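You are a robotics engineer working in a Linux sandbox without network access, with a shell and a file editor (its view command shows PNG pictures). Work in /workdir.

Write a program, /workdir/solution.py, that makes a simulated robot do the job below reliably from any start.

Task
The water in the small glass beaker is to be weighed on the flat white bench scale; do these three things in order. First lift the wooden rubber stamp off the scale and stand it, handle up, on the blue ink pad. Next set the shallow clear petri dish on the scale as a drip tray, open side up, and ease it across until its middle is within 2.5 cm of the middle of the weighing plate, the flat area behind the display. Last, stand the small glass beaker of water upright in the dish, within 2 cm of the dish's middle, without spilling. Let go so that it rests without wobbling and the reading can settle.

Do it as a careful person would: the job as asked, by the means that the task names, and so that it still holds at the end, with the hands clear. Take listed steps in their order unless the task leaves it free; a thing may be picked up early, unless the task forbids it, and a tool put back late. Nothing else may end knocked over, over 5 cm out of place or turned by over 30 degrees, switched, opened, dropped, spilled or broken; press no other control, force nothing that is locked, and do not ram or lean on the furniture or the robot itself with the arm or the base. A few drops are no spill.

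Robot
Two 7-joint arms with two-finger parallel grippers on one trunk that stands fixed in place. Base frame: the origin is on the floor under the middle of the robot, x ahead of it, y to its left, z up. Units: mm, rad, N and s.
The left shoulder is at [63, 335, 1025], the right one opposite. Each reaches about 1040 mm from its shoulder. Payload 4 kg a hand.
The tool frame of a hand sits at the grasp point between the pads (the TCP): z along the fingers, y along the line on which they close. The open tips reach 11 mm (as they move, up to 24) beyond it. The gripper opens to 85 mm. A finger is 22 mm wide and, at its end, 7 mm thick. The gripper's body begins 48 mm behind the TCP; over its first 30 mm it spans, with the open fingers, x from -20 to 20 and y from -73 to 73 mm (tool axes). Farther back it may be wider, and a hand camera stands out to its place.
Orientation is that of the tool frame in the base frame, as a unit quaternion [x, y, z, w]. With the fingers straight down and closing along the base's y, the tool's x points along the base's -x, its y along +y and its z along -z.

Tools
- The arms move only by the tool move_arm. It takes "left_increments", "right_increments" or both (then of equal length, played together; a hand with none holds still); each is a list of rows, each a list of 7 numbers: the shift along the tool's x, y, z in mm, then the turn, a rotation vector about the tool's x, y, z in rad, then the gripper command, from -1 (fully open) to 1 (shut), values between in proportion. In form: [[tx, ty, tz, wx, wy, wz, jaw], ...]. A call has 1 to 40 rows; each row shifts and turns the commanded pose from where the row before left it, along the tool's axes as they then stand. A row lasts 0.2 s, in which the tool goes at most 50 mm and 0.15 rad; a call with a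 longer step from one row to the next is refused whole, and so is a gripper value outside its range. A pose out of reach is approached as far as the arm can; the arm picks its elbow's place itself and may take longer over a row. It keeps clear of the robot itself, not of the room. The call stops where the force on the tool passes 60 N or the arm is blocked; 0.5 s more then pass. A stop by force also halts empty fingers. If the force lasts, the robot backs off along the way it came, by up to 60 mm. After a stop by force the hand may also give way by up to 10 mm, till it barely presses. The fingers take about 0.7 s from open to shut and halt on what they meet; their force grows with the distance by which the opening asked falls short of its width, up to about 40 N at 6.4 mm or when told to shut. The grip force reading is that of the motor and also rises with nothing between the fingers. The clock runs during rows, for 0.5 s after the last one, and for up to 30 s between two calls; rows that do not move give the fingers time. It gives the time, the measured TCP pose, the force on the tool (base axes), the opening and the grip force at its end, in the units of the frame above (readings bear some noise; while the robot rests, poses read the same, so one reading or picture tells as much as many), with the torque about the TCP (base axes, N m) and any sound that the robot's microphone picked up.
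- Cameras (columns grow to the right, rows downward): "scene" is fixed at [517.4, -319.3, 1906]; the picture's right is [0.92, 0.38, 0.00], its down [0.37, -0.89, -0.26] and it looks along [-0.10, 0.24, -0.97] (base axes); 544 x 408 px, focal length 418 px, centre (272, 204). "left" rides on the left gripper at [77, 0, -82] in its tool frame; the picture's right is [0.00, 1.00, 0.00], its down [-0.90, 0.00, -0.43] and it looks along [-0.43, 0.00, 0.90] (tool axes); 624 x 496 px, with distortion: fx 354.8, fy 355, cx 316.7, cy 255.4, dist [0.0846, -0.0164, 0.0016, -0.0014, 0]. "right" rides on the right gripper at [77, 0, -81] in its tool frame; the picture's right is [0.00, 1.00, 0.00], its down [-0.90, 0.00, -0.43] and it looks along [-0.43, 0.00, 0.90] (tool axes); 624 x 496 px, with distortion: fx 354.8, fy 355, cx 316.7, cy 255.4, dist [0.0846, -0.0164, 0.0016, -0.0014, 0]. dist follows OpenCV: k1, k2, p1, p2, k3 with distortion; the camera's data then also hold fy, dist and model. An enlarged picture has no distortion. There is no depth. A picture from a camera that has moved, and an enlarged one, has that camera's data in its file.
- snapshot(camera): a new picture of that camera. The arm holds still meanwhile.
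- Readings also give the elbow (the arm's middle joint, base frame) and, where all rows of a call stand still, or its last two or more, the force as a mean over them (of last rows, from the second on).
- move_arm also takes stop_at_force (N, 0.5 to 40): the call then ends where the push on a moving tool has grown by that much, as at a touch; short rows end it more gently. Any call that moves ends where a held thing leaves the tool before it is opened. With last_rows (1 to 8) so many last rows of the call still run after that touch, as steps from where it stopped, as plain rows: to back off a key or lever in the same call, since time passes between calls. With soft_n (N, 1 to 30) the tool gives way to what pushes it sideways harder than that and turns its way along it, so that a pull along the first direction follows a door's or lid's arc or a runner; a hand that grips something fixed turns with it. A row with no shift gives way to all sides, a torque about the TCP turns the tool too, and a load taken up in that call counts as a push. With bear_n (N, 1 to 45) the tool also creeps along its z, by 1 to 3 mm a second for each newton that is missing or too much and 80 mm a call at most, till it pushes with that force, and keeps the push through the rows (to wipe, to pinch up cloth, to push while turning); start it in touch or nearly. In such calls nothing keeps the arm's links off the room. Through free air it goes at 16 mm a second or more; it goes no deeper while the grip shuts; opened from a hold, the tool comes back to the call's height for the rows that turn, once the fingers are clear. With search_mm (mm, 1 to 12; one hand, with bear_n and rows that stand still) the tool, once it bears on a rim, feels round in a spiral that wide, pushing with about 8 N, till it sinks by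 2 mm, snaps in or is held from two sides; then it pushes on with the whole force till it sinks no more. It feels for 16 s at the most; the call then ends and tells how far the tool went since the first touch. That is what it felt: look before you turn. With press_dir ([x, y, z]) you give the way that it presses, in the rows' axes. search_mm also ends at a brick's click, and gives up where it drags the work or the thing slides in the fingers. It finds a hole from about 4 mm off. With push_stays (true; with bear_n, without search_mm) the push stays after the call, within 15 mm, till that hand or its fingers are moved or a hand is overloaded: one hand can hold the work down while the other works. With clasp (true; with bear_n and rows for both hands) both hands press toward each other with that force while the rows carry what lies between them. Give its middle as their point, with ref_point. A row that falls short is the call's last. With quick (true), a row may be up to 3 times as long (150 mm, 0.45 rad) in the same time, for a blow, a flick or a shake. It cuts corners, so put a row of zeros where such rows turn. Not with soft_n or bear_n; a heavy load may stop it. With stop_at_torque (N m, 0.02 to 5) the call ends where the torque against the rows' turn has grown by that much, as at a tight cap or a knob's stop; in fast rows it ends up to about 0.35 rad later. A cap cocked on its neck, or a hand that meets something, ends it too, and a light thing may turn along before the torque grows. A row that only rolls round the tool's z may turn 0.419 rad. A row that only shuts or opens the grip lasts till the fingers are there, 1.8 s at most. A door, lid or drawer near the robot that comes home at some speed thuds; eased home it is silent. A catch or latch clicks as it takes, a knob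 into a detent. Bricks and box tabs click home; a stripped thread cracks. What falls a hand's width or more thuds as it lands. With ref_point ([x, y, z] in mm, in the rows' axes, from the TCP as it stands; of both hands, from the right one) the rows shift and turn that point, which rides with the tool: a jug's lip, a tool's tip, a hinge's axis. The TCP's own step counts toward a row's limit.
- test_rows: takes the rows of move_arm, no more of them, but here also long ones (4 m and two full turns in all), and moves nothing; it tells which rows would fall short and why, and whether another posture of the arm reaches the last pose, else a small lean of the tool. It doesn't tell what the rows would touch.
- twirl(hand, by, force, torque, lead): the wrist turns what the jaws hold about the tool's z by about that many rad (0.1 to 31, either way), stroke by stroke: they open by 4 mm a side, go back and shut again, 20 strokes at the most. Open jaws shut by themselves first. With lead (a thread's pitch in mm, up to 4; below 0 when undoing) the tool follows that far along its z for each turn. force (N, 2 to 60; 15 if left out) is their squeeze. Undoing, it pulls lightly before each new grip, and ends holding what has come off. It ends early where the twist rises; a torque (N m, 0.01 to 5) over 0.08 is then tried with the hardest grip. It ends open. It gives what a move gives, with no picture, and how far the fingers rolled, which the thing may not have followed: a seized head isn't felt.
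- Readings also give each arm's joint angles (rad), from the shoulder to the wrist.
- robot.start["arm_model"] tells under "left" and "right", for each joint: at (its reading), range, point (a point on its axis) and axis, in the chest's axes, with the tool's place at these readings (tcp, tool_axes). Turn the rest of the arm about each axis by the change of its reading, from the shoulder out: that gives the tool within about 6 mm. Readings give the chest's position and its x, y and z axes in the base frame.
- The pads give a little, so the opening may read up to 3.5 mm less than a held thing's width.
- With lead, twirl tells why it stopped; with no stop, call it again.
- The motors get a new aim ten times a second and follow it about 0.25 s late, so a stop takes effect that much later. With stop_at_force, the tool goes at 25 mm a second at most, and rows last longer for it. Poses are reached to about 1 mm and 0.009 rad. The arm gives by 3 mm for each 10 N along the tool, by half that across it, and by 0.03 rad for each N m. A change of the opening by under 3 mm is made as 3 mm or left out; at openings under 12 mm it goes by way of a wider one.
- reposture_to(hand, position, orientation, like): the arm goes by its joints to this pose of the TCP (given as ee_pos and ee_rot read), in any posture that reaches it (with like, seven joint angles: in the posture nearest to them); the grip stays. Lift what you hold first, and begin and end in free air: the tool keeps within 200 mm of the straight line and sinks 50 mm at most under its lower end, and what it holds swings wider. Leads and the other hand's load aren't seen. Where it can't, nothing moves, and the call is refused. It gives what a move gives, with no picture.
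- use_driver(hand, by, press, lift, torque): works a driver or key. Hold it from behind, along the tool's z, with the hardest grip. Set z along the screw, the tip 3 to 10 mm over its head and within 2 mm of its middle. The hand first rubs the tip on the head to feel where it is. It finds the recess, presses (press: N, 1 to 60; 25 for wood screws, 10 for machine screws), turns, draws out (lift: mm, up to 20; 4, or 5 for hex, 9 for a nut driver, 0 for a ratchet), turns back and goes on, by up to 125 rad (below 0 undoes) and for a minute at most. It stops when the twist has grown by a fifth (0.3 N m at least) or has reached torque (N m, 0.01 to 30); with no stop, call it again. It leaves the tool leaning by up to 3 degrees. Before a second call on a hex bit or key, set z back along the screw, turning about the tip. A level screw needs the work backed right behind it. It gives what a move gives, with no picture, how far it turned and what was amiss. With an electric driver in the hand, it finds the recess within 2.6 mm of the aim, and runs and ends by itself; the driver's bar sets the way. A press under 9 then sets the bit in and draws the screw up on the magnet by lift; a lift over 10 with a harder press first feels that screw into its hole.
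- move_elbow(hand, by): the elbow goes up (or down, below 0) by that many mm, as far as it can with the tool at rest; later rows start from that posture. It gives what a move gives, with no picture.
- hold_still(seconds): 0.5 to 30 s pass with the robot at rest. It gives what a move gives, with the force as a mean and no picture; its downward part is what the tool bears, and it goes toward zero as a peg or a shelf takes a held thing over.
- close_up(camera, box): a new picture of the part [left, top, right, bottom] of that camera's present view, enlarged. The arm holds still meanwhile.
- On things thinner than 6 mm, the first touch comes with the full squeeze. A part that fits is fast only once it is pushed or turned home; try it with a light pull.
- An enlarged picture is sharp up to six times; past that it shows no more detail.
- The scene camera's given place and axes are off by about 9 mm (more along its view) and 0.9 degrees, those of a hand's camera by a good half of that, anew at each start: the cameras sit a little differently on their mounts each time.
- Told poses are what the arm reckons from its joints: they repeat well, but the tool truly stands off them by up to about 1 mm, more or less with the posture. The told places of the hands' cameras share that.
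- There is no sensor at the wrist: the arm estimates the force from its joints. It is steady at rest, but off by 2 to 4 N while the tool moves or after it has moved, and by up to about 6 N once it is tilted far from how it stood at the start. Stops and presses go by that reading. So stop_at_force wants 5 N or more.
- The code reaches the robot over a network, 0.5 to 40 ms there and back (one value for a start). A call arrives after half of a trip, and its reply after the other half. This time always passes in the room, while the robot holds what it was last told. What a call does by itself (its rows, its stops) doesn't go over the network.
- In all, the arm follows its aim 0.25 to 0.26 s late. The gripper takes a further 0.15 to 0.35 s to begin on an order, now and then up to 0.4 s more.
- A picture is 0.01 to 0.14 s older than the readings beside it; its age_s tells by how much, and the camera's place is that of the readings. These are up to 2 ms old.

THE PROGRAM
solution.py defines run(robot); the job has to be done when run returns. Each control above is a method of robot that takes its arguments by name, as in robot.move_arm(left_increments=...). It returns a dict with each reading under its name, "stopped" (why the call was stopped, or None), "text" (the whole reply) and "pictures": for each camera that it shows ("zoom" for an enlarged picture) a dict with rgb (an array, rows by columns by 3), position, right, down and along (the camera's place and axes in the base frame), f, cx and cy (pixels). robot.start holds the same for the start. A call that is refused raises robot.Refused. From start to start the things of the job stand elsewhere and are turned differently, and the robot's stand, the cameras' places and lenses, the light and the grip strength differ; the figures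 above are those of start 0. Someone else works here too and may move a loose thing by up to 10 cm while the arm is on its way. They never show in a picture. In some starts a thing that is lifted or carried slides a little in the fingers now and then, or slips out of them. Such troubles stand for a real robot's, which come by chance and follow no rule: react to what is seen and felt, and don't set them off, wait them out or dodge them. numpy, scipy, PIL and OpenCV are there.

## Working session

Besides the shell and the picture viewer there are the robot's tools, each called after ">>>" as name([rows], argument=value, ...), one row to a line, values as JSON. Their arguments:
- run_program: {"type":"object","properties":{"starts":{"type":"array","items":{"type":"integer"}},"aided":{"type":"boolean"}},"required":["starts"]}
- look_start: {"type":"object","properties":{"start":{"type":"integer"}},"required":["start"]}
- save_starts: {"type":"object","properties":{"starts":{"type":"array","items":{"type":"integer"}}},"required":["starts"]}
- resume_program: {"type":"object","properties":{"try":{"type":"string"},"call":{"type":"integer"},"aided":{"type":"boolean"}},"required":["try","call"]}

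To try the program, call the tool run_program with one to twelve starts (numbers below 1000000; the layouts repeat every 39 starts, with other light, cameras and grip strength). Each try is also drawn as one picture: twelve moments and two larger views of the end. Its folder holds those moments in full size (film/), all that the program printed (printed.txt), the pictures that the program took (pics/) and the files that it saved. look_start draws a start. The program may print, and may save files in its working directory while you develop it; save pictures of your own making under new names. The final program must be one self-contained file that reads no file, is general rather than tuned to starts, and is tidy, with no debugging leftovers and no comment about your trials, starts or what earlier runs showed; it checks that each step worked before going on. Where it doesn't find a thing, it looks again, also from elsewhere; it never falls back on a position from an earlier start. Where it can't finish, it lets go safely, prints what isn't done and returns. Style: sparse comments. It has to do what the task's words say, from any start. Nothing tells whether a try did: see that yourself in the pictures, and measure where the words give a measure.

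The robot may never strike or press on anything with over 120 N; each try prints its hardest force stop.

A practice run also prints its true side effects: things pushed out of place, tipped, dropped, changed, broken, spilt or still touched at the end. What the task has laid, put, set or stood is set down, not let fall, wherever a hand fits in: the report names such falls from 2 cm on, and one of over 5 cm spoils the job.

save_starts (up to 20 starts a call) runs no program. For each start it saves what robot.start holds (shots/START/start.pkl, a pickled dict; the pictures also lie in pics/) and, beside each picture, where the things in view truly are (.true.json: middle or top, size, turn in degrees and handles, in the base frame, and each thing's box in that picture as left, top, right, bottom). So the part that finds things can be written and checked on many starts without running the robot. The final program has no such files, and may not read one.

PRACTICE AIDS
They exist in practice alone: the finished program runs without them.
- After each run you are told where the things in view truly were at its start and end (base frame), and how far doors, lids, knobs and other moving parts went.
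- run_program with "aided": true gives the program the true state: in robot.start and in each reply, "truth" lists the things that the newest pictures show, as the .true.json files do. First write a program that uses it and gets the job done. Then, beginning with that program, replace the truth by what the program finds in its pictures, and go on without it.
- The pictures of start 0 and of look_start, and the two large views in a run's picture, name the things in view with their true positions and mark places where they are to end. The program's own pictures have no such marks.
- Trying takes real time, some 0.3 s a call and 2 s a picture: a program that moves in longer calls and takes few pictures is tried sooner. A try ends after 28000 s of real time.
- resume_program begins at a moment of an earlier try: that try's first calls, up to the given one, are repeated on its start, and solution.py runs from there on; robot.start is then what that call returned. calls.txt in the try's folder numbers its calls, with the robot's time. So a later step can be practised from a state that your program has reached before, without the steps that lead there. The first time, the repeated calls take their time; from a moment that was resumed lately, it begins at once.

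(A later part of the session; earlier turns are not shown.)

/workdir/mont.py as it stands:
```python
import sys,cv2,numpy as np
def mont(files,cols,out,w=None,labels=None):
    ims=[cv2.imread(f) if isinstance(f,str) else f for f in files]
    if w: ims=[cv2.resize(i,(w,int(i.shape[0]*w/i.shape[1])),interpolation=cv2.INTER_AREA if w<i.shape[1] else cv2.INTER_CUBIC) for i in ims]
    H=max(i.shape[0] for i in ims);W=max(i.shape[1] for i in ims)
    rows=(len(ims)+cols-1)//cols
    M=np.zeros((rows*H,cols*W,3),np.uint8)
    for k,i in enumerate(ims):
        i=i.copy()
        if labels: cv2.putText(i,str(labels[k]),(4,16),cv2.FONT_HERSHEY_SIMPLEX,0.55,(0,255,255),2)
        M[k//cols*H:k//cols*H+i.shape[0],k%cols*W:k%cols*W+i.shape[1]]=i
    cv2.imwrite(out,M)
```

>>> run_program(starts=[200,201,202,203,204,205,206,207,208,209,210,211], aided=true)

```text
start 200: the program ran to its end; ended at 158 s after 84 calls; force stops 0; side effects: none; picture: runs/019_start200/film.png
truly, at the start (base frame, mm): rubber stamp middle [626.0, 83.0, 966.0], turned -147.0 degrees; ink pad middle [729.0, -228.0, 916.0], turned -8.0 degrees; petri dish middle [627.0, 221.0, 917.0], turned -149.0 degrees; bench scale pan top [688.0, 50.0, 928.0], turned -90.0 degrees; small beaker middle [745.0, 220.0, 947.0], turned -56.0 degrees; bench scale tare button middle [584.0, -5.0, 929.0], slid to -0.0 (shut 0.0, open 2.0); bench scale middle [670.0, 50.0, 919.0], turned -90.0 degrees
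truly, at the end (base frame, mm): rubber stamp middle [725.0, -227.0, 960.0], turned 172.0 degrees; ink pad middle [729.0, -228.0, 916.0], turned -8.0 degrees; petri dish middle [693.0, 49.0, 935.0], turned -160.0 degrees; bench scale pan top [688.0, 50.0, 928.0], turned -90.0 degrees; small beaker middle [696.0, 46.0, 969.0], turned -66.0 degrees; sieve lid middle [730.0, 494.0, 972.0], turned -90.0 degrees; test sieve middle [730.0, 494.0, 944.0], turned -122.0 degrees; sieve pan middle [730.0, 494.0, 920.0], turned -90.0 degrees; bench scale tare button middle [584.0, -5.0, 929.0], slid to -0.0 (shut 0.0, open 2.0)
truly, parts that move: bench scale tare button slides from 0 (shut) to 2 (open) mm: -0 at the start, -0 to -0 on the way, -0 at the end
Done: the stamp stands on the ink pad, and the beaker in the dish on the scale.

start 201: the program ran to its end; ended at 164 s after 84 calls; force stops 0; side effects: none; picture: runs/019_start201/film.png
truly, at the start (base frame, mm): rubber stamp middle [630.0, -10.0, 966.0], turned -22.0 degrees; ink pad middle [715.0, -321.0, 916.0], turned 88.0 degrees; petri dish middle [644.0, 212.0, 917.0], turned 70.0 degrees; bench scale pan top [688.0, 0.0, 928.0], turned -90.0 degrees; small beaker middle [745.0, 256.0, 947.0], turned -8.0 degrees; bench scale tare button middle [584.0, -55.0, 929.0], slid to -0.0 (shut 0.0, open 2.0); bench scale middle [670.0, 0.0, 919.0], turned -90.0 degrees; sieve lid middle [730.0, 444.0, 972.0], turned -90.0 degrees
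truly, at the end (base frame, mm): rubber stamp middle [716.0, -319.0, 960.0], turned -91.0 degrees; ink pad middle [715.0, -321.0, 916.0], turned 88.0 degrees; petri dish middle [685.0, 1.0, 935.0], turned 47.0 degrees; bench scale pan top [688.0, 0.0, 928.0], turned -90.0 degrees; small beaker middle [685.0, -2.0, 969.0], turned -72.0 degrees; sieve lid middle [730.0, 444.0, 972.0], turned -90.0 degrees; bench scale tare button middle [584.0, -55.0, 929.0], slid to -0.0 (shut 0.0, open 2.0); test sieve middle [730.0, 444.0, 944.0], turned -122.0 degrees; sieve pan middle [730.0, 444.0, 920.0], turned -90.0 degrees
truly, parts that move: bench scale tare button slides from 0 (shut) to 2 (open) mm: -0 at the start, -0 to -0 on the way, -0 at the end
Done: the stamp stands on the ink pad, and the beaker in the dish on the scale.

start 202: the program ran to its end; ended at 157 s after 84 calls; force stops 0; side effects: none; picture: runs/019_start202/film.png
truly, at the start (base frame, mm): rubber stamp middle [551.0, -23.0, 966.0], turned 54.0 degrees; ink pad middle [656.0, -289.0, 916.0], turned -89.0 degrees; petri dish middle [535.0, 107.0, 917.0], turned -109.0 degrees; bench scale pan top [588.0, -50.0, 928.0], turned -90.0 degrees; small beaker middle [646.0, 166.0, 947.0], turned 89.0 degrees; bench scale tare button middle [484.0, -105.0, 929.0], slid to -0.0 (shut 0.0, open 2.0); bench scale middle [570.0, -50.0, 919.0], turned -90.0 degrees; sieve lid middle [630.0, 394.0, 972.0], turned -90.0 degrees; test sieve middle [630.0, 394.0, 944.0], turned -122.0 degrees; sieve pan middle [630.0, 394.0, 920.0], turned -90.0 degrees; long wing bolt middle [755.0, -187.0, 965.0], turned -70.0 degrees; long wing bolt middle [755.0, -248.0, 965.0], turned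 4.0 degrees; long wing bolt middle [756.0, -314.0, 965.0], turned 78.0 degrees; long wing bolt middle [756.0, -370.0, 965.0], turned 152.0 degrees; long wing bolt middle [815.0, -184.0, 965.0], turned -33.0 degrees; long wing bolt middle [815.0, -251.0, 965.0], turned 41.0 degrees
truly, at the end (base frame, mm): rubber stamp middle [654.0, -290.0, 960.0], turned 91.0 degrees; ink pad middle [656.0, -289.0, 916.0], turned -89.0 degrees; petri dish middle [592.0, -51.0, 935.0], turned -111.0 degrees; bench scale pan top [588.0, -50.0, 928.0], turned -90.0 degrees; small beaker middle [593.0, -51.0, 969.0], turned 73.0 degrees; sieve lid middle [630.0, 394.0, 972.0], turned -90.0 degrees; test sieve middle [630.0, 394.0, 944.0], turned -122.0 degrees; sieve pan middle [630.0, 394.0, 920.0], turned -90.0 degrees; bench scale tare button middle [484.0, -105.0, 929.0], slid to -0.0 (shut 0.0, open 2.0); long wing bolt middle [756.0, -314.0, 965.0], turned 78.0 degrees; long wing bolt middle [756.0, -370.0, 965.0], turned 152.0 degrees; bench scale middle [570.0, -50.0, 919.0], turned -90.0 degrees; long wing bolt middle [755.0, -248.0, 965.0], turned 4.0 degrees; long wing bolt middle [755.0, -187.0, 965.0], turned -70.0 degrees
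truly, parts that move: bench scale tare button slides from 0 (shut) to 2 (open) mm: -0 at the start, -0 to -0 on the way, -0 at the end
Done: the stamp stands on the ink pad, and the beaker in the dish on the scale.

start 203: the program ran to its end; ended at 164 s after 86 calls; force stops 0; side effects: none; picture: runs/019_start203/film.png
truly, at the start (base frame, mm): rubber stamp middle [611.0, 18.0, 968.0], turned 178.0 degrees; ink pad middle [674.0, -379.0, 916.0], turned -18.0 degrees; petri dish middle [639.0, 211.0, 917.0], turned 108.0 degrees; bench scale pan top [688.0, 50.0, 928.0], turned -90.0 degrees; small beaker middle [765.0, 279.0, 947.0], turned -83.0 degrees; bench scale tare button middle [584.0, -5.0, 929.0], slid to -0.0 (shut 0.0, open 2.0); bench scale middle [670.0, 50.0, 919.0], turned -90.0 degrees; long wing bolt middle [855.0, -148.0, 965.0], turned 4.0 degrees; long wing bolt middle [855.0, -87.0, 965.0], turned -70.0 degrees; long wing bolt middle [856.0, -214.0, 965.0], turned 78.0 degrees
truly, at the end (base frame, mm): rubber stamp middle [675.0, -382.0, 960.0], turned 151.0 degrees; ink pad middle [673.0, -379.0, 916.0], turned -18.0 degrees; petri dish middle [686.0, 49.0, 935.0], turned 94.0 degrees; bench scale pan top [688.0, 50.0, 928.0], turned -90.0 degrees; small beaker middle [686.0, 49.0, 969.0], turned -99.0 degrees; sieve lid middle [730.0, 494.0, 972.0], turned -90.0 degrees; test sieve middle [730.0, 494.0, 944.0], turned -122.0 degrees; sieve pan middle [730.0, 494.0, 920.0], turned -90.0 degrees; bench scale tare button middle [584.0, -5.0, 929.0], slid to -0.0 (shut 0.0, open 2.0)
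truly, parts that move: bench scale tare button slides from 0 (shut) to 2 (open) mm: -0 at the start, -0 to -0 on the way, -0 at the end
Done: the stamp stands on the ink pad, and the beaker in the dish on the scale.

start 204: the program ran to its end; ended at 162 s after 84 calls; force stops 0; side effects: none; picture: runs/019_start204/film.png
truly, at the start (base frame, mm): rubber stamp middle [564.0, -10.0, 966.0], turned 55.0 degrees; ink pad middle [526.0, -173.0, 916.0], turned 57.0 degrees; petri dish middle [547.0, 177.0, 917.0], turned -70.0 degrees; bench scale pan top [588.0, 0.0, 928.0], turned -90.0 degrees; small beaker middle [672.0, 245.0, 947.0], turned 10.0 degrees; bench scale tare button middle [484.0, -55.0, 929.0], slid to -0.0 (shut 0.0, open 2.0); bench scale middle [570.0, 0.0, 919.0], turned -90.0 degrees; long wing bolt middle [755.0, -137.0, 965.0], turned -70.0 degrees; long wing bolt middle [755.0, -197.0, 965.0], turned 4.0 degrees
truly, at the end (base frame, mm): rubber stamp middle [528.0, -168.0, 960.0], turned 56.0 degrees; ink pad middle [526.0, -173.0, 916.0], turned 57.0 degrees; petri dish middle [591.0, 1.0, 935.0], turned -77.0 degrees; bench scale pan top [588.0, 0.0, 928.0], turned -90.0 degrees; small beaker middle [590.0, 2.0, 969.0], turned -33.0 degrees; sieve lid middle [630.0, 444.0, 972.0], turned -90.0 degrees; test sieve middle [630.0, 444.0, 944.0], turned -122.0 degrees; sieve pan middle [630.0, 444.0, 920.0], turned -90.0 degrees; bench scale tare button middle [484.0, -55.0, 929.0], slid to -0.0 (shut 0.0, open 2.0); bench scale middle [570.0, 0.0, 919.0], turned -90.0 degrees; long wing bolt middle [755.0, -137.0, 965.0], turned -70.0 degrees
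truly, parts that move: bench scale tare button slides from 0 (shut) to 2 (open) mm: -0 at the start, -0 to -0 on the way, -0 at the end
Done: the stamp stands on the ink pad, and the beaker in the dish on the scale.

start 205: the program ran to its end; ended at 163 s after 86 calls; force stops 0; side effects: none; picture: runs/019_start205/film.png
truly, at the start (base frame, mm): rubber stamp middle [695.0, -2.0, 966.0], turned 117.0 degrees; ink pad middle [581.0, -260.0, 916.0], turned -14.0 degrees; petri dish middle [552.0, 221.0, 917.0], turned -160.0 degrees; bench scale pan top [638.0, 0.0, 928.0], turned -90.0 degrees; small beaker middle [711.0, 240.0, 947.0], turned -38.0 degrees; bench scale tare button middle [534.0, -55.0, 929.0], slid to -0.0 (shut 0.0, open 2.0); bench scale middle [620.0, 0.0, 919.0], turned -90.0 degrees; long wing bolt middle [805.0, -198.0, 965.0], turned 4.0 degrees; long wing bolt middle [805.0, -137.0, 965.0], turned -70.0 degrees; long wing bolt middle [806.0, -264.0, 965.0], turned 78.0 degrees; long wing bolt middle [806.0, -320.0, 965.0], turned 152.0 degrees
truly, at the end (base frame, mm): rubber stamp middle [583.0, -260.0, 960.0], turned 167.0 degrees; ink pad middle [581.0, -260.0, 916.0], turned -14.0 degrees; petri dish middle [644.0, -2.0, 935.0], turned -166.0 degrees; bench scale pan top [638.0, 0.0, 928.0], turned -90.0 degrees; small beaker middle [645.0, -1.0, 969.0], turned -78.0 degrees; sieve lid middle [680.0, 444.0, 972.0], turned -90.0 degrees; test sieve middle [680.0, 444.0, 944.0], turned -122.0 degrees; sieve pan middle [680.0, 444.0, 920.0], turned -90.0 degrees; bench scale tare button middle [534.0, -55.0, 929.0], slid to -0.0 (shut 0.0, open 2.0)
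truly, parts that move: bench scale tare button slides from 0 (shut) to 2 (open) mm: -0 at the start, -0 to -0 on the way, -0 at the end
Done: the stamp stands on the ink pad, and the beaker in the dish on the scale.

start 206: the program ran to its end; ended at 455 s after 270 calls; force stops 0; side effects: stamp tipped; picture: runs/019_start206/film.png
truly, at the start (base frame, mm): rubber stamp middle [511.0, 32.0, 966.0], turned -4.0 degrees; ink pad middle [501.0, -201.0, 916.0], turned 63.0 degrees; petri dish middle [514.0, 217.0, 917.0], turned 176.0 degrees; bench scale pan top [588.0, 0.0, 928.0], turned -90.0 degrees; small beaker middle [651.0, 167.0, 947.0], turned -21.0 degrees; bench scale tare button middle [484.0, -55.0, 929.0], slid to -0.0 (shut 0.0, open 2.0); bench scale middle [570.0, 0.0, 919.0], turned -90.0 degrees
truly, at the end (base frame, mm): rubber stamp middle [583.0, -83.0, 942.0], turned 40.0 degrees; ink pad middle [501.0, -201.0, 916.0], turned 63.0 degrees; petri dish middle [514.0, 217.0, 917.0], turned 176.0 degrees; bench scale pan top [587.0, 2.0, 928.0], turned -91.0 degrees; small beaker middle [651.0, 167.0, 947.0], turned -21.0 degrees; sieve lid middle [630.0, 444.0, 972.0], turned -90.0 degrees; test sieve middle [630.0, 444.0, 944.0], turned -122.0 degrees; sieve pan middle [630.0, 444.0, 920.0], turned -90.0 degrees; bench scale tare button middle [482.0, -51.0, 929.0], slid to -0.0 (shut 0.0, open 2.0); bench scale middle [569.0, 2.0, 919.0], turned -91.0 degrees
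truly, parts that move: bench scale tare button slides from 0 (shut) to 2 (open) mm: -0 at the start, -0 to -0 on the way, -0 at the end
75s trouble: the thing slipped out of the fingers @ move_stamp/carry/follow
125s trouble: the fingers shut to 28 mm @ move_stamp/grasp/take
169s trouble: the fingers shut to 28 mm @ move_stamp/grasp/take
212s trouble: the fingers shut to 28 mm @ move_stamp/grasp/take
249s trouble: the fingers shut to 28 mm @ move_stamp/grasp/take
285s trouble: the fingers shut to 28 mm @ move_stamp/grasp/take
325s trouble: the fingers shut to 28 mm @ move_stamp/grasp/take
362s trouble: the fingers shut to 28 mm @ move_stamp/grasp/take
400s trouble: the fingers shut to 28 mm @ move_stamp/grasp/take
436s trouble: the fingers shut to 28 mm @ move_stamp/grasp/take
448s trouble: the fingers shut to 28 mm @ 
Not done (the fingers shut to 28 mm): the stamp is not stood on the ink pad; the dish is not set in the middle of the scale; the beaker is not stood in the dish.

start 207: the program ran to its end; ended at 160 s after 84 calls; force stops 0; side effects: none; picture: runs/019_start207/film.png
truly, at the start (base frame, mm): rubber stamp middle [577.0, -33.0, 966.0], turned -148.0 degrees; ink pad middle [495.0, -307.0, 916.0], turned -1.0 degrees; petri dish middle [503.0, 159.0, 917.0], turned 24.0 degrees; bench scale pan top [588.0, -50.0, 928.0], turned -90.0 degrees; small beaker middle [612.0, 170.0, 947.0], turned 173.0 degrees; bench scale tare button middle [484.0, -105.0, 929.0], slid to -0.0 (shut 0.0, open 2.0); bench scale middle [570.0, -50.0, 919.0], turned -90.0 degrees; sieve lid middle [630.0, 394.0, 972.0], turned -90.0 degrees; long wing bolt middle [755.0, -187.0, 965.0], turned -70.0 degrees
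truly, at the end (base frame, mm): rubber stamp middle [498.0, -305.0, 960.0], turned 178.0 degrees; ink pad middle [495.0, -307.0, 916.0], turned -1.0 degrees; petri dish middle [586.0, -49.0, 935.0], turned 8.0 degrees; bench scale pan top [588.0, -50.0, 928.0], turned -90.0 degrees; small beaker middle [588.0, -49.0, 969.0], turned 158.0 degrees; sieve lid middle [630.0, 394.0, 972.0], turned -90.0 degrees; test sieve middle [630.0, 394.0, 944.0], turned -122.0 degrees; sieve pan middle [630.0, 394.0, 920.0], turned -90.0 degrees; bench scale tare button middle [484.0, -105.0, 929.0], slid to -0.0 (shut 0.0, open 2.0); long wing bolt middle [756.0, -314.0, 965.0], turned 78.0 degrees; long wing bolt middle [756.0, -370.0, 965.0], turned 152.0 degrees; bench scale middle [570.0, -50.0, 919.0], turned -90.0 degrees; long wing bolt middle [755.0, -248.0, 965.0], turned 4.0 degrees; long wing bolt middle [755.0, -187.0, 965.0], turned -70.0 degrees; soil core middle [762.0, -502.0, 939.0], turned -105.0 degrees
truly, parts that move: bench scale tare button slides from 0 (shut) to 2 (open) mm: -0 at the start, -0 to -0 on the way, -0 at the end
Done: the stamp stands on the ink pad, and the beaker in the dish on the scale.

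start 208: the program ran to its end; ended at 161 s after 84 calls; force stops 0; side effects: none; picture: runs/019_start208/film.png
truly, at the start (base frame, mm): rubber stamp middle [630.0, 6.0, 966.0], turned -114.0 degrees; ink pad middle [637.0, -215.0, 916.0], turned 33.0 degrees; petri dish middle [604.0, 169.0, 917.0], turned 62.0 degrees; bench scale pan top [688.0, 0.0, 928.0], turned -90.0 degrees; small beaker middle [755.0, 229.0, 947.0], turned 22.0 degrees; bench scale tare button middle [584.0, -55.0, 929.0], slid to -0.0 (shut 0.0, open 2.0); bench scale middle [670.0, 0.0, 919.0], turned -90.0 degrees; sieve lid middle [730.0, 444.0, 972.0], turned -90.0 degrees; test sieve middle [730.0, 444.0, 944.0], turned -122.0 degrees; sieve pan middle [730.0, 444.0, 920.0], turned -90.0 degrees
truly, at the end (base frame, mm): rubber stamp middle [638.0, -211.0, 960.0], turned -148.0 degrees; ink pad middle [637.0, -215.0, 916.0], turned 33.0 degrees; petri dish middle [689.0, 3.0, 935.0], turned 52.0 degrees; bench scale pan top [688.0, 0.0, 928.0], turned -90.0 degrees; small beaker middle [690.0, 3.0, 969.0], turned 6.0 degrees; sieve lid middle [730.0, 444.0, 972.0], turned -90.0 degrees; bench scale tare button middle [584.0, -55.0, 929.0], slid to -0.0 (shut 0.0, open 2.0); test sieve middle [730.0, 444.0, 944.0], turned -122.0 degrees; sieve pan middle [730.0, 444.0, 920.0], turned -90.0 degrees
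truly, parts that move: bench scale tare button slides from 0 (shut) to 2 (open) mm: -0 at the start, -0 to -0 on the way, -0 at the end
Done: the stamp stands on the ink pad, and the beaker in the dish on the scale.

start 209: the program ran to its end; ended at 155 s after 84 calls; force stops 0; side effects: none; picture: runs/019_start209/film.png
truly, at the start (base frame, mm): rubber stamp middle [560.0, 37.0, 966.0], turned -114.0 degrees; ink pad middle [499.0, -349.0, 916.0], turned -173.0 degrees; petri dish middle [503.0, 200.0, 917.0], turned -113.0 degrees; bench scale pan top [588.0, 0.0, 928.0], turned -90.0 degrees; small beaker middle [641.0, 182.0, 947.0], turned 118.0 degrees; bench scale tare button middle [484.0, -55.0, 929.0], slid to -0.0 (shut 0.0, open 2.0); bench scale middle [570.0, 0.0, 919.0], turned -90.0 degrees; long wing bolt middle [755.0, -137.0, 965.0], turned -70.0 degrees; sieve lid middle [630.0, 444.0, 972.0], turned -90.0 degrees; long wing bolt middle [755.0, -198.0, 965.0], turned 4.0 degrees; test sieve middle [630.0, 444.0, 944.0], turned -122.0 degrees; sieve pan middle [630.0, 444.0, 920.0], turned -90.0 degrees; long wing bolt middle [756.0, -264.0, 965.0], turned 78.0 degrees; long wing bolt middle [815.0, -134.0, 965.0], turned -33.0 degrees; long wing bolt middle [756.0, -320.0, 965.0], turned 152.0 degrees; long wing bolt middle [815.0, -201.0, 965.0], turned 41.0 degrees
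truly, at the end (base frame, mm): rubber stamp middle [499.0, -349.0, 960.0], turned -178.0 degrees; ink pad middle [499.0, -349.0, 916.0], turned -173.0 degrees; petri dish middle [587.0, 3.0, 935.0], turned -135.0 degrees; bench scale pan top [588.0, 0.0, 928.0], turned -90.0 degrees; small beaker middle [588.0, 3.0, 969.0], turned 104.0 degrees; sieve lid middle [630.0, 444.0, 972.0], turned -90.0 degrees; test sieve middle [630.0, 444.0, 944.0], turned -122.0 degrees; sieve pan middle [630.0, 444.0, 920.0], turned -90.0 degrees; bench scale tare button middle [484.0, -55.0, 929.0], slid to -0.0 (shut 0.0, open 2.0); long wing bolt middle [756.0, -320.0, 965.0], turned 152.0 degrees; long wing bolt middle [756.0, -264.0, 965.0], turned 78.0 degrees; long wing bolt middle [755.0, -198.0, 965.0], turned 4.0 degrees; soil core middle [762.0, -452.0, 939.0], turned -105.0 degrees; bench scale middle [570.0, 0.0, 919.0], turned -90.0 degrees; long wing bolt middle [755.0, -137.0, 965.0], turned -70.0 degrees; long wing bolt middle [814.0, -322.0, 965.0], turned -171.0 degrees
truly, parts that move: bench scale tare button slides from 0 (shut) to 2 (open) mm: -0 at the start, -0 to -0 on the way, -0 at the end
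Done: the stamp stands on the ink pad, and the beaker in the dish on the scale.

start 210: the program ran to its end; ended at 164 s after 84 calls; force stops 0; side effects: none; picture: runs/019_start210/film.png
truly, at the start (base frame, mm): rubber stamp middle [565.0, -34.0, 966.0], turned -133.0 degrees; ink pad middle [596.0, -307.0, 916.0], turned -115.0 degrees; petri dish middle [539.0, 153.0, 917.0], turned 104.0 degrees; bench scale pan top [588.0, -50.0, 928.0], turned -90.0 degrees; small beaker middle [670.0, 113.0, 947.0], turned 98.0 degrees; bench scale tare button middle [484.0, -105.0, 929.0], slid to -0.0 (shut 0.0, open 2.0); bench scale middle [570.0, -50.0, 919.0], turned -90.0 degrees
truly, at the end (base frame, mm): rubber stamp middle [598.0, -306.0, 960.0], turned -115.0 degrees; ink pad middle [596.0, -307.0, 916.0], turned -115.0 degrees; petri dish middle [590.0, -49.0, 935.0], turned 96.0 degrees; bench scale pan top [588.0, -50.0, 928.0], turned -90.0 degrees; small beaker middle [591.0, -49.0, 969.0], turned 85.0 degrees; sieve lid middle [630.0, 394.0, 972.0], turned -90.0 degrees; test sieve middle [630.0, 394.0, 944.0], turned -122.0 degrees; sieve pan middle [630.0, 394.0, 920.0], turned -90.0 degrees; bench scale tare button middle [484.0, -105.0, 929.0], slid to -0.0 (shut 0.0, open 2.0); long wing bolt middle [756.0, -314.0, 965.0], turned 78.0 degrees; long wing bolt middle [756.0, -370.0, 965.0], turned 152.0 degrees; bench scale middle [570.0, -50.0, 919.0], turned -90.0 degrees; long wing bolt middle [755.0, -248.0, 965.0], turned 4.0 degrees; long wing bolt middle [755.0, -187.0, 965.0], turned -70.0 degrees; soil core middle [762.0, -502.0, 939.0], turned -105.0 degrees
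truly, parts that move: bench scale tare button slides from 0 (shut) to 2 (open) mm: -0 at the start, -0 to -0 on the way, -0 at the end
Done: the stamp stands on the ink pad, and the beaker in the dish on the scale.

start 211: the program ran to its end; ended at 160 s after 84 calls; force stops 0; side effects: none; picture: runs/019_start211/film.png
truly, at the start (base frame, mm): rubber stamp middle [587.0, -42.0, 966.0], turned 20.0 degrees; ink pad middle [554.0, -340.0, 916.0], turned 152.0 degrees; petri dish middle [504.0, 176.0, 917.0], turned -97.0 degrees; bench scale pan top [588.0, 0.0, 928.0], turned -90.0 degrees; small beaker middle [612.0, 153.0, 947.0], turned 84.0 degrees; bench scale tare button middle [484.0, -55.0, 929.0], slid to -0.0 (shut 0.0, open 2.0); bench scale middle [570.0, 0.0, 919.0], turned -90.0 degrees
truly, at the end (base frame, mm): rubber stamp middle [555.0, -340.0, 960.0], turned -28.0 degrees; ink pad middle [554.0, -340.0, 916.0], turned 152.0 degrees; petri dish middle [588.0, 0.0, 935.0], turned -108.0 degrees; bench scale pan top [588.0, 0.0, 928.0], turned -90.0 degrees; small beaker middle [589.0, 1.0, 969.0], turned 74.0 degrees; test sieve middle [630.0, 444.0, 944.0], turned -122.0 degrees; sieve pan middle [630.0, 444.0, 920.0], turned -90.0 degrees; bench scale tare button middle [484.0, -55.0, 929.0], slid to -0.0 (shut 0.0, open 2.0); bench scale middle [570.0, 0.0, 919.0], turned -90.0 degrees; long wing bolt middle [755.0, -137.0, 965.0], turned -70.0 degrees
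truly, parts that move: bench scale tare button slides from 0 (shut) to 2 (open) mm: -0 at the start, -0 to -0 on the way, -0 at the end
Done: the stamp stands on the ink pad, and the beaker in the dish on the scale.
```

```bash
cd /workdir && python res.py 019; sed -n '/move_stamp/,$p' runs/019_start206/log.txt | cut -c1-200 | head -110; cat show.py
```

```text
019_start200 t=157.8 stamp 4/0 dish 5 beaker 4/0 plans 3 NO [] BIG [] unreach 0 oor 0
019_start201 t=163.9 stamp 2/0 dish 3 beaker 3/0 plans 3 NO [] BIG [] unreach 0 oor 0
019_start202 t=157.3 stamp 2/0 dish 4 beaker 1/0 plans 3 NO [] BIG [] unreach 0 oor 0
019_start203 t=164.2 stamp 4/0 dish 2 beaker 0/0 plans 3 NO [] BIG [] unreach 0 oor 0
019_start204 t=162.0 stamp 5/0 dish 3 beaker 1/0 plans 3 NO [] BIG [] unreach 0 oor 0
019_start205 t=162.5 stamp 2/0 dish 6 beaker 1/0 plans 3 NO [] BIG [] unreach 0 oor 0
019_start206 t=455.1 stamp 144/88 dish 227 beaker 146/0 plans 19 NO ['fallen@81.4:0.55', 'stamp@85.6:0.49', 'fallen@89.5:0.54', 'stamp@101.2:0.53', 'fallen@114.3:0.52', 'stamp@117.6:0.51', 'fallen@119.6:0.49', 'fallen@133.1:0.59', 'fallen@145.4:0.53', 'fallen@158.9:0.52', 'fallen@161.6:0.50', 'fallen@163.6:0.49', 'fallen@176.4:0.58', 'fallen@186.7:0.53', 'fallen@191.6:0.62', 'fallen@202.1:0.53', 'stamp@205.0:0.51', 'stamp@206.9:0.52', 'fallen@227.4:0.50', 'fallen@238.9:0.53', 'fallen@241.6:0.50', 'stamp@243.7:0.51', 'fallen@263.1:0.53', 'fallen@274.3:0.53', 'fallen@277.1:0.49', 'fallen@279.1:0.49', 'fallen@292.4:0.62', 'fallen@303.1:0.53', 'fallen@314.6:0.52', 'fallen@317.5:0.49', 'fallen@319.4:0.49', 'fallen@339.4:0.52', 'stamp@351.4:0.51', 'fallen@354.1:0.49', 'fallen@356.7:0.49', 'fallen@376.4:0.52', 'stamp@388.8:0.50', 'fallen@391.8:0.49', 'fallen@394.1:0.49', 'stamp@413.6:0.51', 'stamp@425.3:0.51', 'fallen@428.4:0.49',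 'fallen@430.6:0.49', 'fallen@443.5:0.58'] BIG ['ink pad@46.2:0.59:31'] unreach 18 oor 0
019_start207 t=160.0 stamp 4/0 dish 2 beaker 2/0 plans 3 NO [] BIG [] unreach 0 oor 0
019_start208 t=160.9 stamp 4/0 dish 3 beaker 1/0 plans 3 NO [] BIG [] unreach 0 oor 0
019_start209 t=154.6 stamp 0/0 dish 3 beaker 1/0 plans 3 NO [] BIG [] unreach 0 oor 0
019_start210 t=163.8 stamp 2/0 dish 2 beaker 1/0 plans 3 NO [] BIG [] unreach 0 oor 0
019_start211 t=159.5 stamp 1/0 dish 0 beaker 1/0 plans 3 NO [] BIG [] unreach 0 oor 0
61.3 #23 r move_stamp/close_in/go/follow [481.3, 36.1, 1049.4] F [1.7, 0.5, 1.6] gap 85.1  
61.3 #24   pic 7 move_stamp/close_in
61.3 #24     match stamp [511.3  31.7] yaw 176 foot 928 score 0.90 err [ 0.3 -0.3] ok
63.4 #25 r move_stamp/close_in/go/follow [490.4, 33.7, 1030.6] F [-0.7, 1.1, 2.0] gap 85.1  
63.4 #26   pic 8 move_stamp/close_in
63.4 #26     match stamp [510.8  31.8] yaw 177 foot 928 score 0.85 err [-0.2 -0.2] ok
65.0 #27 r move_stamp/close_in/go/follow [490.4, 33.6, 1030.6] F [-0.4, 1.1, 2.1] gap 85.1  
65.0 #28   pic 9 move_stamp/close_in
65.0 #28     match stamp [510.9  31.9] yaw 177 foot 928 score 0.85 err [-0.1 -0.1] ok
68.4 #29 r move_stamp/grasp/go/follow [511.6, 31.6, 990.4] F [0.0, 0.9, 1.4] gap 85.1  
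70.1 #30 r move_stamp/grasp/take/grip [511.0, 31.7, 991.0] F [0.0, 0.3, 1.9] gap 28.7  
71.4 #31 r move_stamp/carry/go/follow [511.0, 31.5, 1005.7] F [-1.3, 0.3, 0.1] gap 28.7  
75.0 #32 r move_stamp/carry/follow [503.6, -195.1, 1000.7] F [0.1, 0.2, 0.4] gap 0.0 stopped in row 16 (right hand): the held thing left the tool; the commanded 
75.0 #32 !! trouble: the thing slipped out of the fingers @ move_stamp/carry/follow
76.4 #33 r let_go/back_out/go/follow [492.3, -213.0, 1039.9] F [-0.3, -1.3, -1.6] gap 0.0  
78.3 #34 r stamp_is_set/locate/look_down/grip [492.3, -213.2, 1039.8] F [0.0, -1.1, -1.4] gap 84.8  
81.4 #35 r stamp_is_set/locate/look_down/go/follow [443.6, -194.8, 1099.9] F [-0.4, 0.8, -0.9] gap 84.8  
81.4 #36       > stamp [587.0, -83.0, 942.0] 44.0 88
81.4 #36   pic 10 stamp_is_set/locate/look_down
81.4 #36     match fallen [592.4 -78. ] yaw 225 foot 928 score 0.55 err [5.4 5. ] NO
85.6 #37 r stamp_is_set/locate/look_down/go/follow [443.4, -195.0, 1144.5] F [0.8, -0.4, 0.3] gap 84.8  
85.6 #38   pic 11 stamp_is_set/locate/look_down
85.6 #38     match stamp [588.  -82.7] yaw 46 foot 928 score 0.49 err [1.  0.3] NO
89.5 #39 r stamp_is_set/locate/look_down/go/follow [451.7, -218.3, 1144.8] F [0.0, 1.2, 0.3] gap 84.8  
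89.5 #40   pic 12 stamp_is_set/locate/look_down
89.5 #40     match fallen [591.5 -79.3] yaw 224 foot 928 score 0.54 err [4.5 3.7] NO
93.6 #41 r stamp_is_set/locate/look_down/go/follow [552.1, -218.6, 1144.3] F [1.7, 0.5, 1.3] gap 84.8  
93.6 #42   pic 13 stamp_is_set/locate/look_down
93.6 #42     match fallen [588.9 -82.1] yaw 220 foot 928 score 0.62 err [1.9 0.9] ok
93.6 #43   unreachable
93.6 #44     plan stamp [ 566.7 -100.7  948. ] [39.9  0. ] goal [ 641.5 -168.6] turn [  -0.    -0.  -203.9] 0
98.9 #45 r move_stamp/close_in/grip [551.7, -218.4, 1144.4] F [1.6, 0.4, 1.3] gap 77.9  
101.2 #46 r move_stamp/close_in/go/follow [566.4, -100.6, 1049.7] F [0.6, -0.7, 0.0] gap 77.9  
101.2 #47   pic 14 move_stamp/close_in
101.2 #47     match stamp [570.4 -99.4] yaw 43 foot 910 score 0.53 err [-16.6 -16.4] NO
104.4 #48 r move_stamp/close_in/locate/look_down/grip [566.5, -100.6, 1049.5] F [-0.4, -0.4, 0.7] gap 84.8  
106.5 #49 r move_stamp/close_in/locate/look_down/go/follow [529.1, -82.1, 1100.0] F [1.5, 0.7, 0.7] gap 84.8  
106.5 #50   pic 15 move_stamp/close_in/locate/look_down
106.5 #50     match fallen [587.  -83.4] yaw 224 foot 928 score 0.63 err [ 0.  -0.4] ok
106.5 #51   unreachable
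106.5 #52     plan stamp [ 566.3 -103.6  948. ] [44.2  0. ] goal [ 621.5 -208.6] turn [  -0.    -0.  -211.5] 0
112.0 #53 r move_stamp/close_in/grip [528.8, -81.6, 1099.9] F [1.6, 0.3, 1.0] gap 77.9  
114.3 #54 r move_stamp/close_in/go/follow [565.9, -102.9, 1049.9] F [0.5, 1.1, -0.2] gap 77.9  
114.3 #55   pic 16 move_stamp/close_in
114.3 #55     match fallen [583.  -85.8] yaw 225 foot 910 score 0.52 err [-4.  -2.8] NO
117.6 #56 r move_stamp/close_in/go/follow [565.8, -102.9, 992.3] F [-1.0, -0.7, 1.6] gap 77.9  
117.6 #57   pic 17 move_stamp/close_in
117.6 #57     match stamp [573.4 -95.9] yaw 42 foot 910 score 0.51 err [-13.6 -12.9] NO
119.6 #58 r move_stamp/close_in/go/follow [565.7, -103.1, 992.6] F [-1.0, -0.7, 1.6] gap 77.9  
119.6 #59   pic 18 move_stamp/close_in
119.6 #59     match fallen [582.6 -85.9] yaw 230 foot 910 score 0.49 err [-4.4 -2.9] NO
123.3 #60 r move_stamp/grasp/go/follow [566.2, -102.6, 948.0] F [-0.9, -0.4, 2.3] gap 77.9  
125.3 #61 r move_stamp/grasp/take/grip [565.3, -102.0, 951.1] F [-2.2, 0.5, 5.1] gap 28.1  
125.3 #61 !! trouble: the fingers shut to 28 mm @ move_stamp/grasp/take
127.2 #62 r let_go/grip [565.2, -102.2, 951.1] F [-0.3, -0.2, 0.4] gap 58.7  
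129.1 #63 r let_go/back_out/go/follow [566.5, -103.0, 1040.3] F [0.5, 0.5, 0.5] gap 58.7  
130.8 #64 r stamp_is_set/locate/look_down/grip [566.5, -103.0, 1040.3] F [0.4, 0.6, 0.5] gap 85.1  
133.1 #65 r stamp_is_set/locate/look_down/go/follow [527.1, -82.5, 1100.7] F [1.0, 0.5, 0.0] gap 85.1  
133.1 #66   pic 19 stamp_is_set/locate/look_down
133.1 #66     match fallen [585.1 -82.3] yaw 220 foot 910 score 0.59 err [-0.9  0.7] NO
138.7 #67 r stamp_is_set/locate/look_down/go/follow [526.4, -83.0, 1144.9] F [-1.7, 1.1, 1.3] gap 85.1  
138.7 #68   pic 20 stamp_is_set/locate/look_down
138.7 #68     match fallen [585.9 -83.4] yaw 224 foot 928 score 0.64 err [-0.1 -0.4] ok
138.7 #69   unreachable
138.7 #70     plan stamp [ 565.2 -103.7  948. ] [44.5  0. ] goal [ 621.5 -208.6] turn [  -0.    -0.  -211.7] 0
143.1 #71 r move_stamp/close_in/grip [527.2, -83.2, 1145.5] F [-1.5, 0.9, 1.7] gap 78.5  
145.4 #72 r move_stamp/close_in/go/follow [566.0, -103.3, 1049.8] F [0.5, 0.7, 1.5] gap 78.5  
145.4 #73   pic 21 move_stamp/close_in
145.4 #73     match fallen [581.1 -85.5] yaw 225 foot 910 score 0.53 err [-4.9 -2.5] NO
148.1 #74 r move_stamp/close_in/locate/look_down/grip [565.8, -103.2, 1050.3] F [0.6, 0.6, 1.5] gap 85.1  
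150.4 #75 r move_stamp/close_in/locate/look_down/go/follow [525.8, -83.1, 1100.2] F [-0.1, 0.3, -0.1] gap 85.1  
150.4 #76   pic 22 move_stamp/close_in/locate/look_down
150.4 #76     match fallen [586.1 -82.9] yaw 224 foot 928 score 0.62 err [0.1 0.1] ok
150.4 #77   unreachable
150.4 #78     plan stamp [ 565.2 -103.1  948. ] [44.1  0. ] goal [ 621.5 -208.6] turn [  -0.    -0.  -211.3] 0
156.6 #79 r move_stamp/close_in/grip [525.9, -83.1, 1100.1] F [0.1, 0.3, -0.1] gap 78.5  
158.9 #80 r move_stamp/close_in/go/follow [565.2, -102.8, 1049.8] F [-0.1, 0.7, 0.5] gap 78.5  
158.9 #81   pic 23 move_stamp/close_in
158.9 #81     match fallen [580.3 -84.9] yaw 223 foot 910 score 0.52 err [-5.7 -1.9] NO
161.6 #82 r move_stamp/close_in/go/follow [564.9, -102.6, 992.6] F [0.2, 0.3, 0.6] gap 78.5  
161.6 #83   pic 24 move_stamp/close_in
161.6 #83     match fallen [583.  -87.3] yaw 239 foot 910 score 0.50 err [-3.  -4.3] NO
163.6 #84 r move_stamp/close_in/go/follow [564.8, -102.7, 993.1] F [0.1, 0.2, 0.6] gap 78.5  
163.6 #85   pic 25 move_stamp/close_in
163.6 #85     match fallen [584.1 -86.5] yaw 239 foot 910 score 0.49 err [-1.9 -3.5] NO
167.4 #86 r move_stamp/grasp/go/follow [564.9, -102.4, 948.2] F [-0.4, 0.0, 2.4] gap 78.5  
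169.1 #87 r move_stamp/grasp/take/grip [564.8, -101.3, 951.2] F [-3.3, 0.7, 5.3] gap 28.1  
169.1 #87 !! trouble: the fingers shut to 28 mm @ move_stamp/grasp/take
170.9 #88 r let_go/grip [564.9, -101.7, 951.2] F [-1.7, -0.8, 0.7] gap 58.7  
172.8 #89 r let_go/back_out/go/follow [564.8, -102.7, 1040.4] F [-0.6, -0.5, 0.5] gap 58.7  
174.1 #90 r stamp_is_set/locate/look_down/grip [564.8, -102.6, 1040.4] F [-1.6, -0.2, 1.3] gap 85.1  
176.4 #91 r stamp_is_set/locate/look_down/go/follow [526.3, -82.7, 1099.9] F [0.4, 0.5, 0.6] gap 85.1  
176.4 #92   pic 26 stamp_is_set/locate/look_down
176.4 #92     match fallen [585.1 -81.5] yaw 219 foot 910 score 0.58 err [0.1 1.5] NO
180.0 #93 r stamp_is_set/locate/look_down/go/follow [526.0, -83.0, 1145.7] F [0.0, 0.0, 1.2] gap 85.1  
180.0 #94   pic 27 stamp_is_set/locate/look_down
180.0 #94     match fallen [585.3 -83.4] yaw 225 foot 928 score 0.63 err [ 0.3 -0.4] ok
180.0 #95   unreachable
180.0 #96     plan stamp [ 564.8 -104.   948. ] [45.1  0. ] goal [ 621.5 -208.6] turn [  -0.    -0.  -212.3] 0
184.4 #97 r move_stamp/close_in/grip [526.0, -82.8, 1145.2] F [0.0, -0.1, 1.3] gap 78.5  
186.7 #98 r move_stamp/close_in/go/follow [564.6, -103.8, 1050.7] F [-0.4, 0.1, 1.7] gap 78.5  
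186.7 #99   pic 28 move_stamp/close_in
186.7 #99     match fallen [579.5 -86.6] yaw 224 foot 910 score 0.53 err [-5.5 -3.6] NO
189.3 #100 r move_stamp/close_in/locate/look_down/grip [564.9, -103.9, 1050.5] F [0.2, -0.3, 0.8] gap 85.1  
191.6 #101 r move_stamp/close_in/locate/look_down/go/follow [524.9, -83.2, 1100.2] F [1.2, -0.5, -1.9] gap 85.1  
191.6 #102   pic 29 move_stamp/close_in/locate/look_down
191.6 #102     match fallen [584.8 -83.4] yaw 224 foot 928 score 0.62 err [-0.2 -0.4] NO
195.7 #103 r move_stamp/close_in/locate/look_down/go/follow [525.1, -83.2, 1145.2] F [0.5, 0.0, -0.6] gap 85.1  
195.7 #104   pic 30 move_stamp/close_in/locate/look_down
195.7 #104     match fallen [585.4 -83.4] yaw 225 foot 928 score 0.64 err [ 0.4 -0.4] ok
import sys,pickle,cv2
from mont import mont
ims=[];lab=[]
w=520
for a in sys.argv[1:]:
    if a.startswith('w='): w=int(a[2:]);continue
    r,ks=a.split(':');L=pickle.load(open(f'runs/{r}/log.pkl','rb'))
    for k in ks.split(','):
        e=L[int(k)];ims.append(cv2.imdecode(e['pic']['rgb'],1)[...,::-1]);lab.append(f"{r} {k}")
mont(ims,min(len(ims),1600//w),'v/a.png',w=w,labels=lab)
```

```bash
cd /workdir && python show.py 019_start206:7,10,13,15,16,17
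```

```text
(no output)
```

View /workdir/v/a.png

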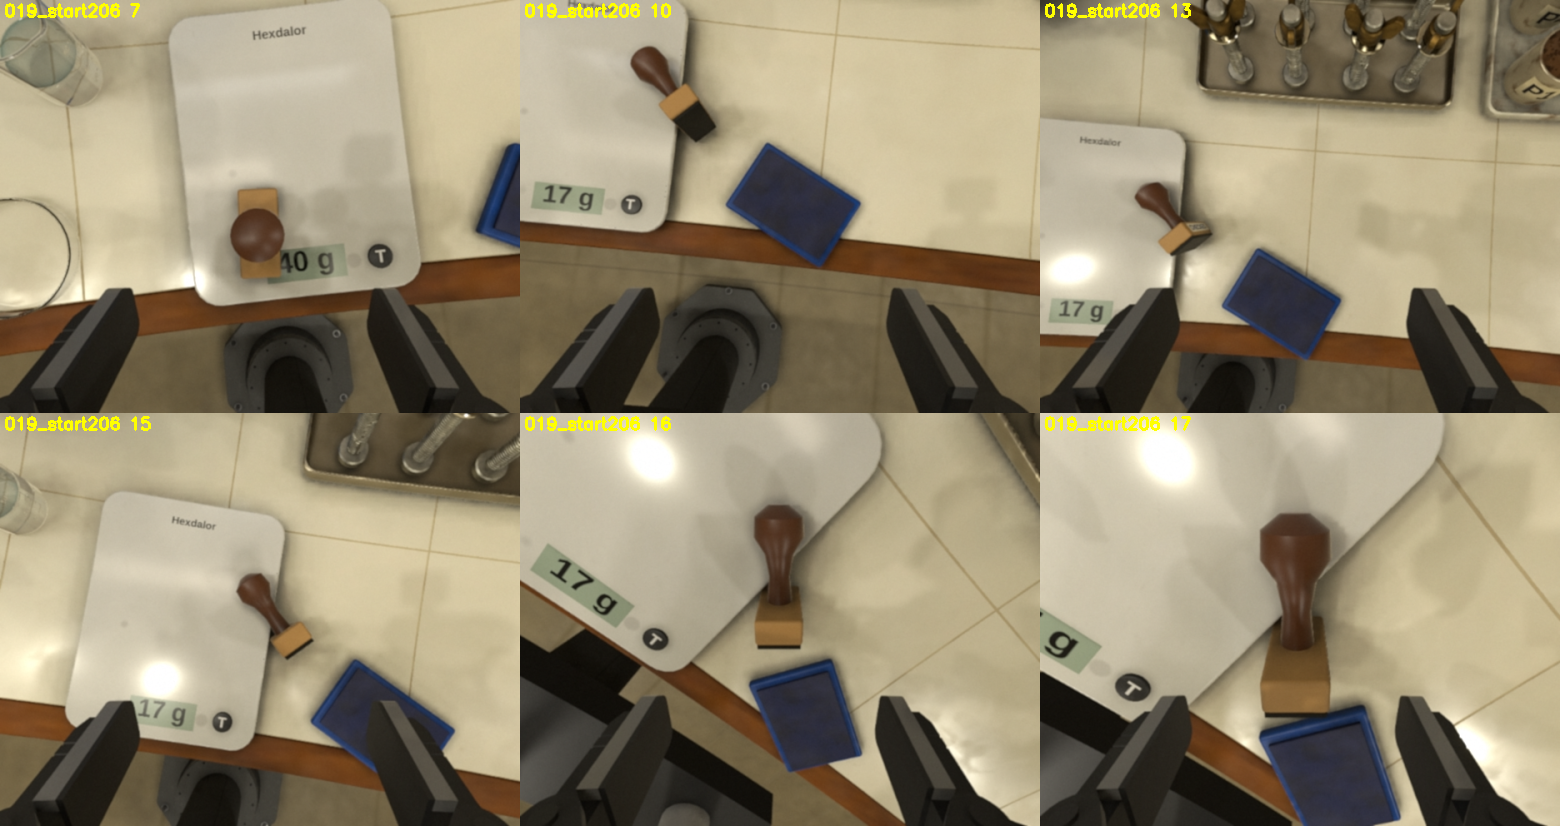

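```bash
cd /workdir && for f in runs/*/log.txt; do if grep -q "slipped out of the fingers @ move_stamp" $f; then echo == $f; grep -B4 -A8 "slipped out of the fingers @ move_stamp" $f | grep -E "take|carry|> stamp|slipped" | cut -c1-170; fi; done; grep -l "move_stamp" runs/*/log.txt | wc -l; grep -l "slipped" runs/*/printed.txt
```

```text
== runs/010_start15/log.txt
53.3 #29 r move_stamp/take/grip [564.5, -34.4, 991.3] F [-2.7, 0.6, 0.5] gap 29.3  
54.6 #30 r move_stamp/carry/go [564.5, -34.4, 1005.9] F [-0.2, -0.9, -1.1] gap 29.3  
58.1 #31 r move_stamp/carry/go [592.5, -279.3, 1001.1] F [-2.1, 0.8, -0.2] gap 0.0 stopped in row 16 (right hand): the held thing left the tool; the commanded 
58.1 #31 !! trouble: the thing slipped out of the fingers @ move_stamp/carry
64.0 #36       > stamp [630.0, -243.0, 928.0] -111.0 98
== runs/016_start29/log.txt
64.7 #30 r move_stamp/grasp/take/grip [632.5, -11.4, 991.3] F [1.9, -0.3, -1.3] gap 28.3  
66.0 #31 r move_stamp/_carry/carry/go/follow [632.7, -11.7, 1006.3] F [-0.3, -0.3, -2.3] gap 28.3  
71.6 #32 r move_stamp/_carry/carry/follow [585.2, -376.4, 1000.3] F [-2.2, 1.1, -2.0] gap 0.0 stopped in row 26 (right hand): the held thing left the tool; the commanded 
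71.6 #32 !! trouble: the thing slipped out of the fingers @ move_stamp/_carry/carry/follow
76.9 #36       > stamp [592.0, -369.0, 934.0] -8.0 73
== runs/018_start112/log.txt
95.9 #47 r move_stamp/grasp/take/grip [567.1, -117.5, 947.1] F [-2.2, 0.4, -0.5] gap 62.0  
97.8 #48 r move_stamp/_carry/carry/go/follow [567.1, -117.5, 974.7] F [-2.0, 0.1, -2.1] gap 62.0  
99.8 #49 r move_stamp/_carry/carry/follow [648.3, -141.3, 969.0] F [-1.3, 0.1, 1.8] gap 50.8 stopped in row 8 (right hand): the held thing left the tool; the commanded  
99.8 #49 !! trouble: the thing slipped out of the fingers @ move_stamp/_carry/carry/follow
105.1 #54       > stamp [599.0, -149.0, 925.0] -48.0 89
153.8 #81 r move_stamp/grasp/take/grip [641.3, -144.0, 932.8] F [-3.4, -0.9, -2.0] gap 62.0  
155.5 #82 r move_stamp/_carry/carry/go/follow [641.7, -144.6, 954.2] F [-1.8, -1.1, -1.3] gap 62.0  
159.6 #83 r move_stamp/_carry/carry/follow [626.9, -223.8, 981.7] F [-2.1, -0.8, -1.8] gap 0.0 stopped in row 16 (right hand): the held thing left the tool; the commanded
159.6 #83 !! trouble: the thing slipped out of the fingers @ move_stamp/_carry/carry/follow
166.7 #87       > stamp [635.0, -126.0, 925.0] -124.0 89
187.6 #97 r move_stamp/grasp/take/grip [652.4, -142.7, 941.7] F [-1.0, 0.3, -0.6] gap 62.5  
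189.8 #98 r move_stamp/_carry/carry/go/follow [652.1, -142.4, 974.8] F [-2.1, 0.2, -1.1] gap 51.2 stopped in row 9 (right hand): the held thing left the tool; the command
189.8 #98 !! trouble: the thing slipped out of the fingers @ move_stamp/_carry/carry/follow
200.1 #103       > stamp [649.0, -131.0, 925.0] -131.0 89
220.6 #113 r move_stamp/grasp/take/grip [665.7, -148.3, 941.1] F [-1.5, -0.4, -1.0] gap 62.0  
222.9 #114 r move_stamp/_carry/carry/go/follow [665.6, -148.3, 974.1] F [-1.2, -0.6, -0.6] gap 62.0  
225.6 #115 r move_stamp/_carry/carry/follow [694.0, -159.5, 961.7] F [-0.4, -0.3, 1.8] gap 0.0 stopped in row 8 (right hand): the held thing left the tool; the commanded 
225.6 #115 !! trouble: the thing slipped out of the fingers @ move_stamp/_carry/carry/follow
237.1 #120       > stamp [656.0, -158.0, 925.0] -107.0 89
== runs/019_start206/log.txt
70.1 #30 r move_stamp/grasp/take/grip [511.0, 31.7, 991.0] F [0.0, 0.3, 1.9] gap 28.7  
71.4 #31 r move_stamp/carry/go/follow [511.0, 31.5, 1005.7] F [-1.3, 0.3, 0.1] gap 28.7  
75.0 #32 r move_stamp/carry/follow [503.6, -195.1, 1000.7] F [0.1, 0.2, 0.4] gap 0.0 stopped in row 16 (right hand): the held thing left the tool; the commanded 
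75.0 #32 !! trouble: the thing slipped out of the fingers @ move_stamp/carry/follow
81.4 #36       > stamp [587.0, -83.0, 942.0] 44.0 88
81
runs/010_start15/printed.txt
runs/013_start27/printed.txt
runs/013_start30/printed.txt
runs/013_start31/printed.txt
runs/016_start20/printed.txt
runs/016_start29/printed.txt
runs/018_start112/printed.txt
runs/019_start206/printed.txt
```

```bash
cd /workdir && cat inj_tip.py inj_drop.py; ls runs | sed 's/_start.*//' | uniq -c
```

```text
# ---- practice only: lay the stamp down on purpose, in a direction and at a place that depend on the start ----
_move_stamp0 = Job.move_stamp
def _move_stamp(s):
    if getattr(s, '_tipped', False): return _move_stamp0(s)
    s._tipped = True
    rng = np.random.default_rng(int(abs(s.things[PAD].xy[1]) * 1000) % 9973)
    stamp, move = s.close_in(STAMP, s.plan_stamp); s.grasp(stamp, move)
    a = rng.uniform(-np.pi, np.pi); frac = rng.uniform(0.25, 1.0)
    goal = stamp.xy + frac * (move.goal - stamp.xy); goal[0] = max(goal[0], s.front + (70 if np.cos(a) < -0.3 else 20))
    axis = wrap(a + np.pi / 2 - stamp.yaw, np.pi)
    h = move.rot.as_euler('ZYX')[0]; k = np.clip(wrap(h + axis), -0.8, 1.2) - h
    a += k - axis
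    move = move._replace(goal=goal, turn=spin(k), bend=0)
    s.carry(stamp, move); s.set_down(s.support(STAMP, goal))
    arm = s.arm; p = arm.aim
    arm.go(p + (0, 0, 6)); arm.follow(p + at(35 * unit(a), 0), at(unit(a + np.pi / 2), 0) * 0.0, 10) if False else None
    s.let_go(); arm.grip(0)
    z = s.support(STAMP, goal) + 62 + 21
    q = goal - 45 * unit(a) - 8 * unit(arm.heading(goal))
    arm.go(at(q, TRAVEL + 10), lean(arm.heading(goal), 20)); arm.go(at(q, z), pace=15); arm.go(at(q + 75 * unit(a), z - 4), pace=10)
    arm.go(at(arm.aim, TRAVEL + 5)); _say('tipped toward', round(np.degrees(wrap(a))), 'at', goal)
Job.move_stamp = _move_stamp
Job.stamp_is_set0 = Job.stamp_is_set
def _done(s): raise Trouble('practice ends here')
Job.move_dish = lambda s: None
Job.dish_is_set = _done


# ---- practice only: open the fingers in the middle of the first carry of the dish (and the beaker) ----
_carry0 = Job.carry
_dropped = set()
_WHICH = (DISH,)
def _carry(s, thing, move):
    if thing.shape not in _WHICH or thing.shape in _dropped: return _carry0(s, thing, move)
    _dropped.add(thing.shape)
    rng = np.random.default_rng(int(abs(thing.xy[1]) * 1000) % 9973)
    arm = s.arm
    path, _ = s.route(thing, move._replace(pos=arm.aim, rot=arm.facing))
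    s.hang = -Rot.from_rotvec(move.turn).apply(thing.hull() - arm.aim)[:, 2].min()
    k = int(rng.integers(4, 13))
    arm.go(path[0], pace=6)
    arm.follow(path[1:k + 1], move.turn * k / 15, HANDLING[thing.shape].pace)
    arm.grip(arm.gap + 14); arm.grip(0) if thing.shape is BEAKER and False else None
    thing.xy = move.goal + (arm.pos - path[-1])[:2]
    _say('let fall at', k, thing.xy)
    raise Trouble('practice slip')
Job.carry = _carry
      1 003
      1 004
      2 005
      8 006
      1 007
      1 008
      8 009
     12 010
      4 011
      8 012
      8 013
      1 014
      6 015
      8 016
      6 017
      8 018
     12 019
```

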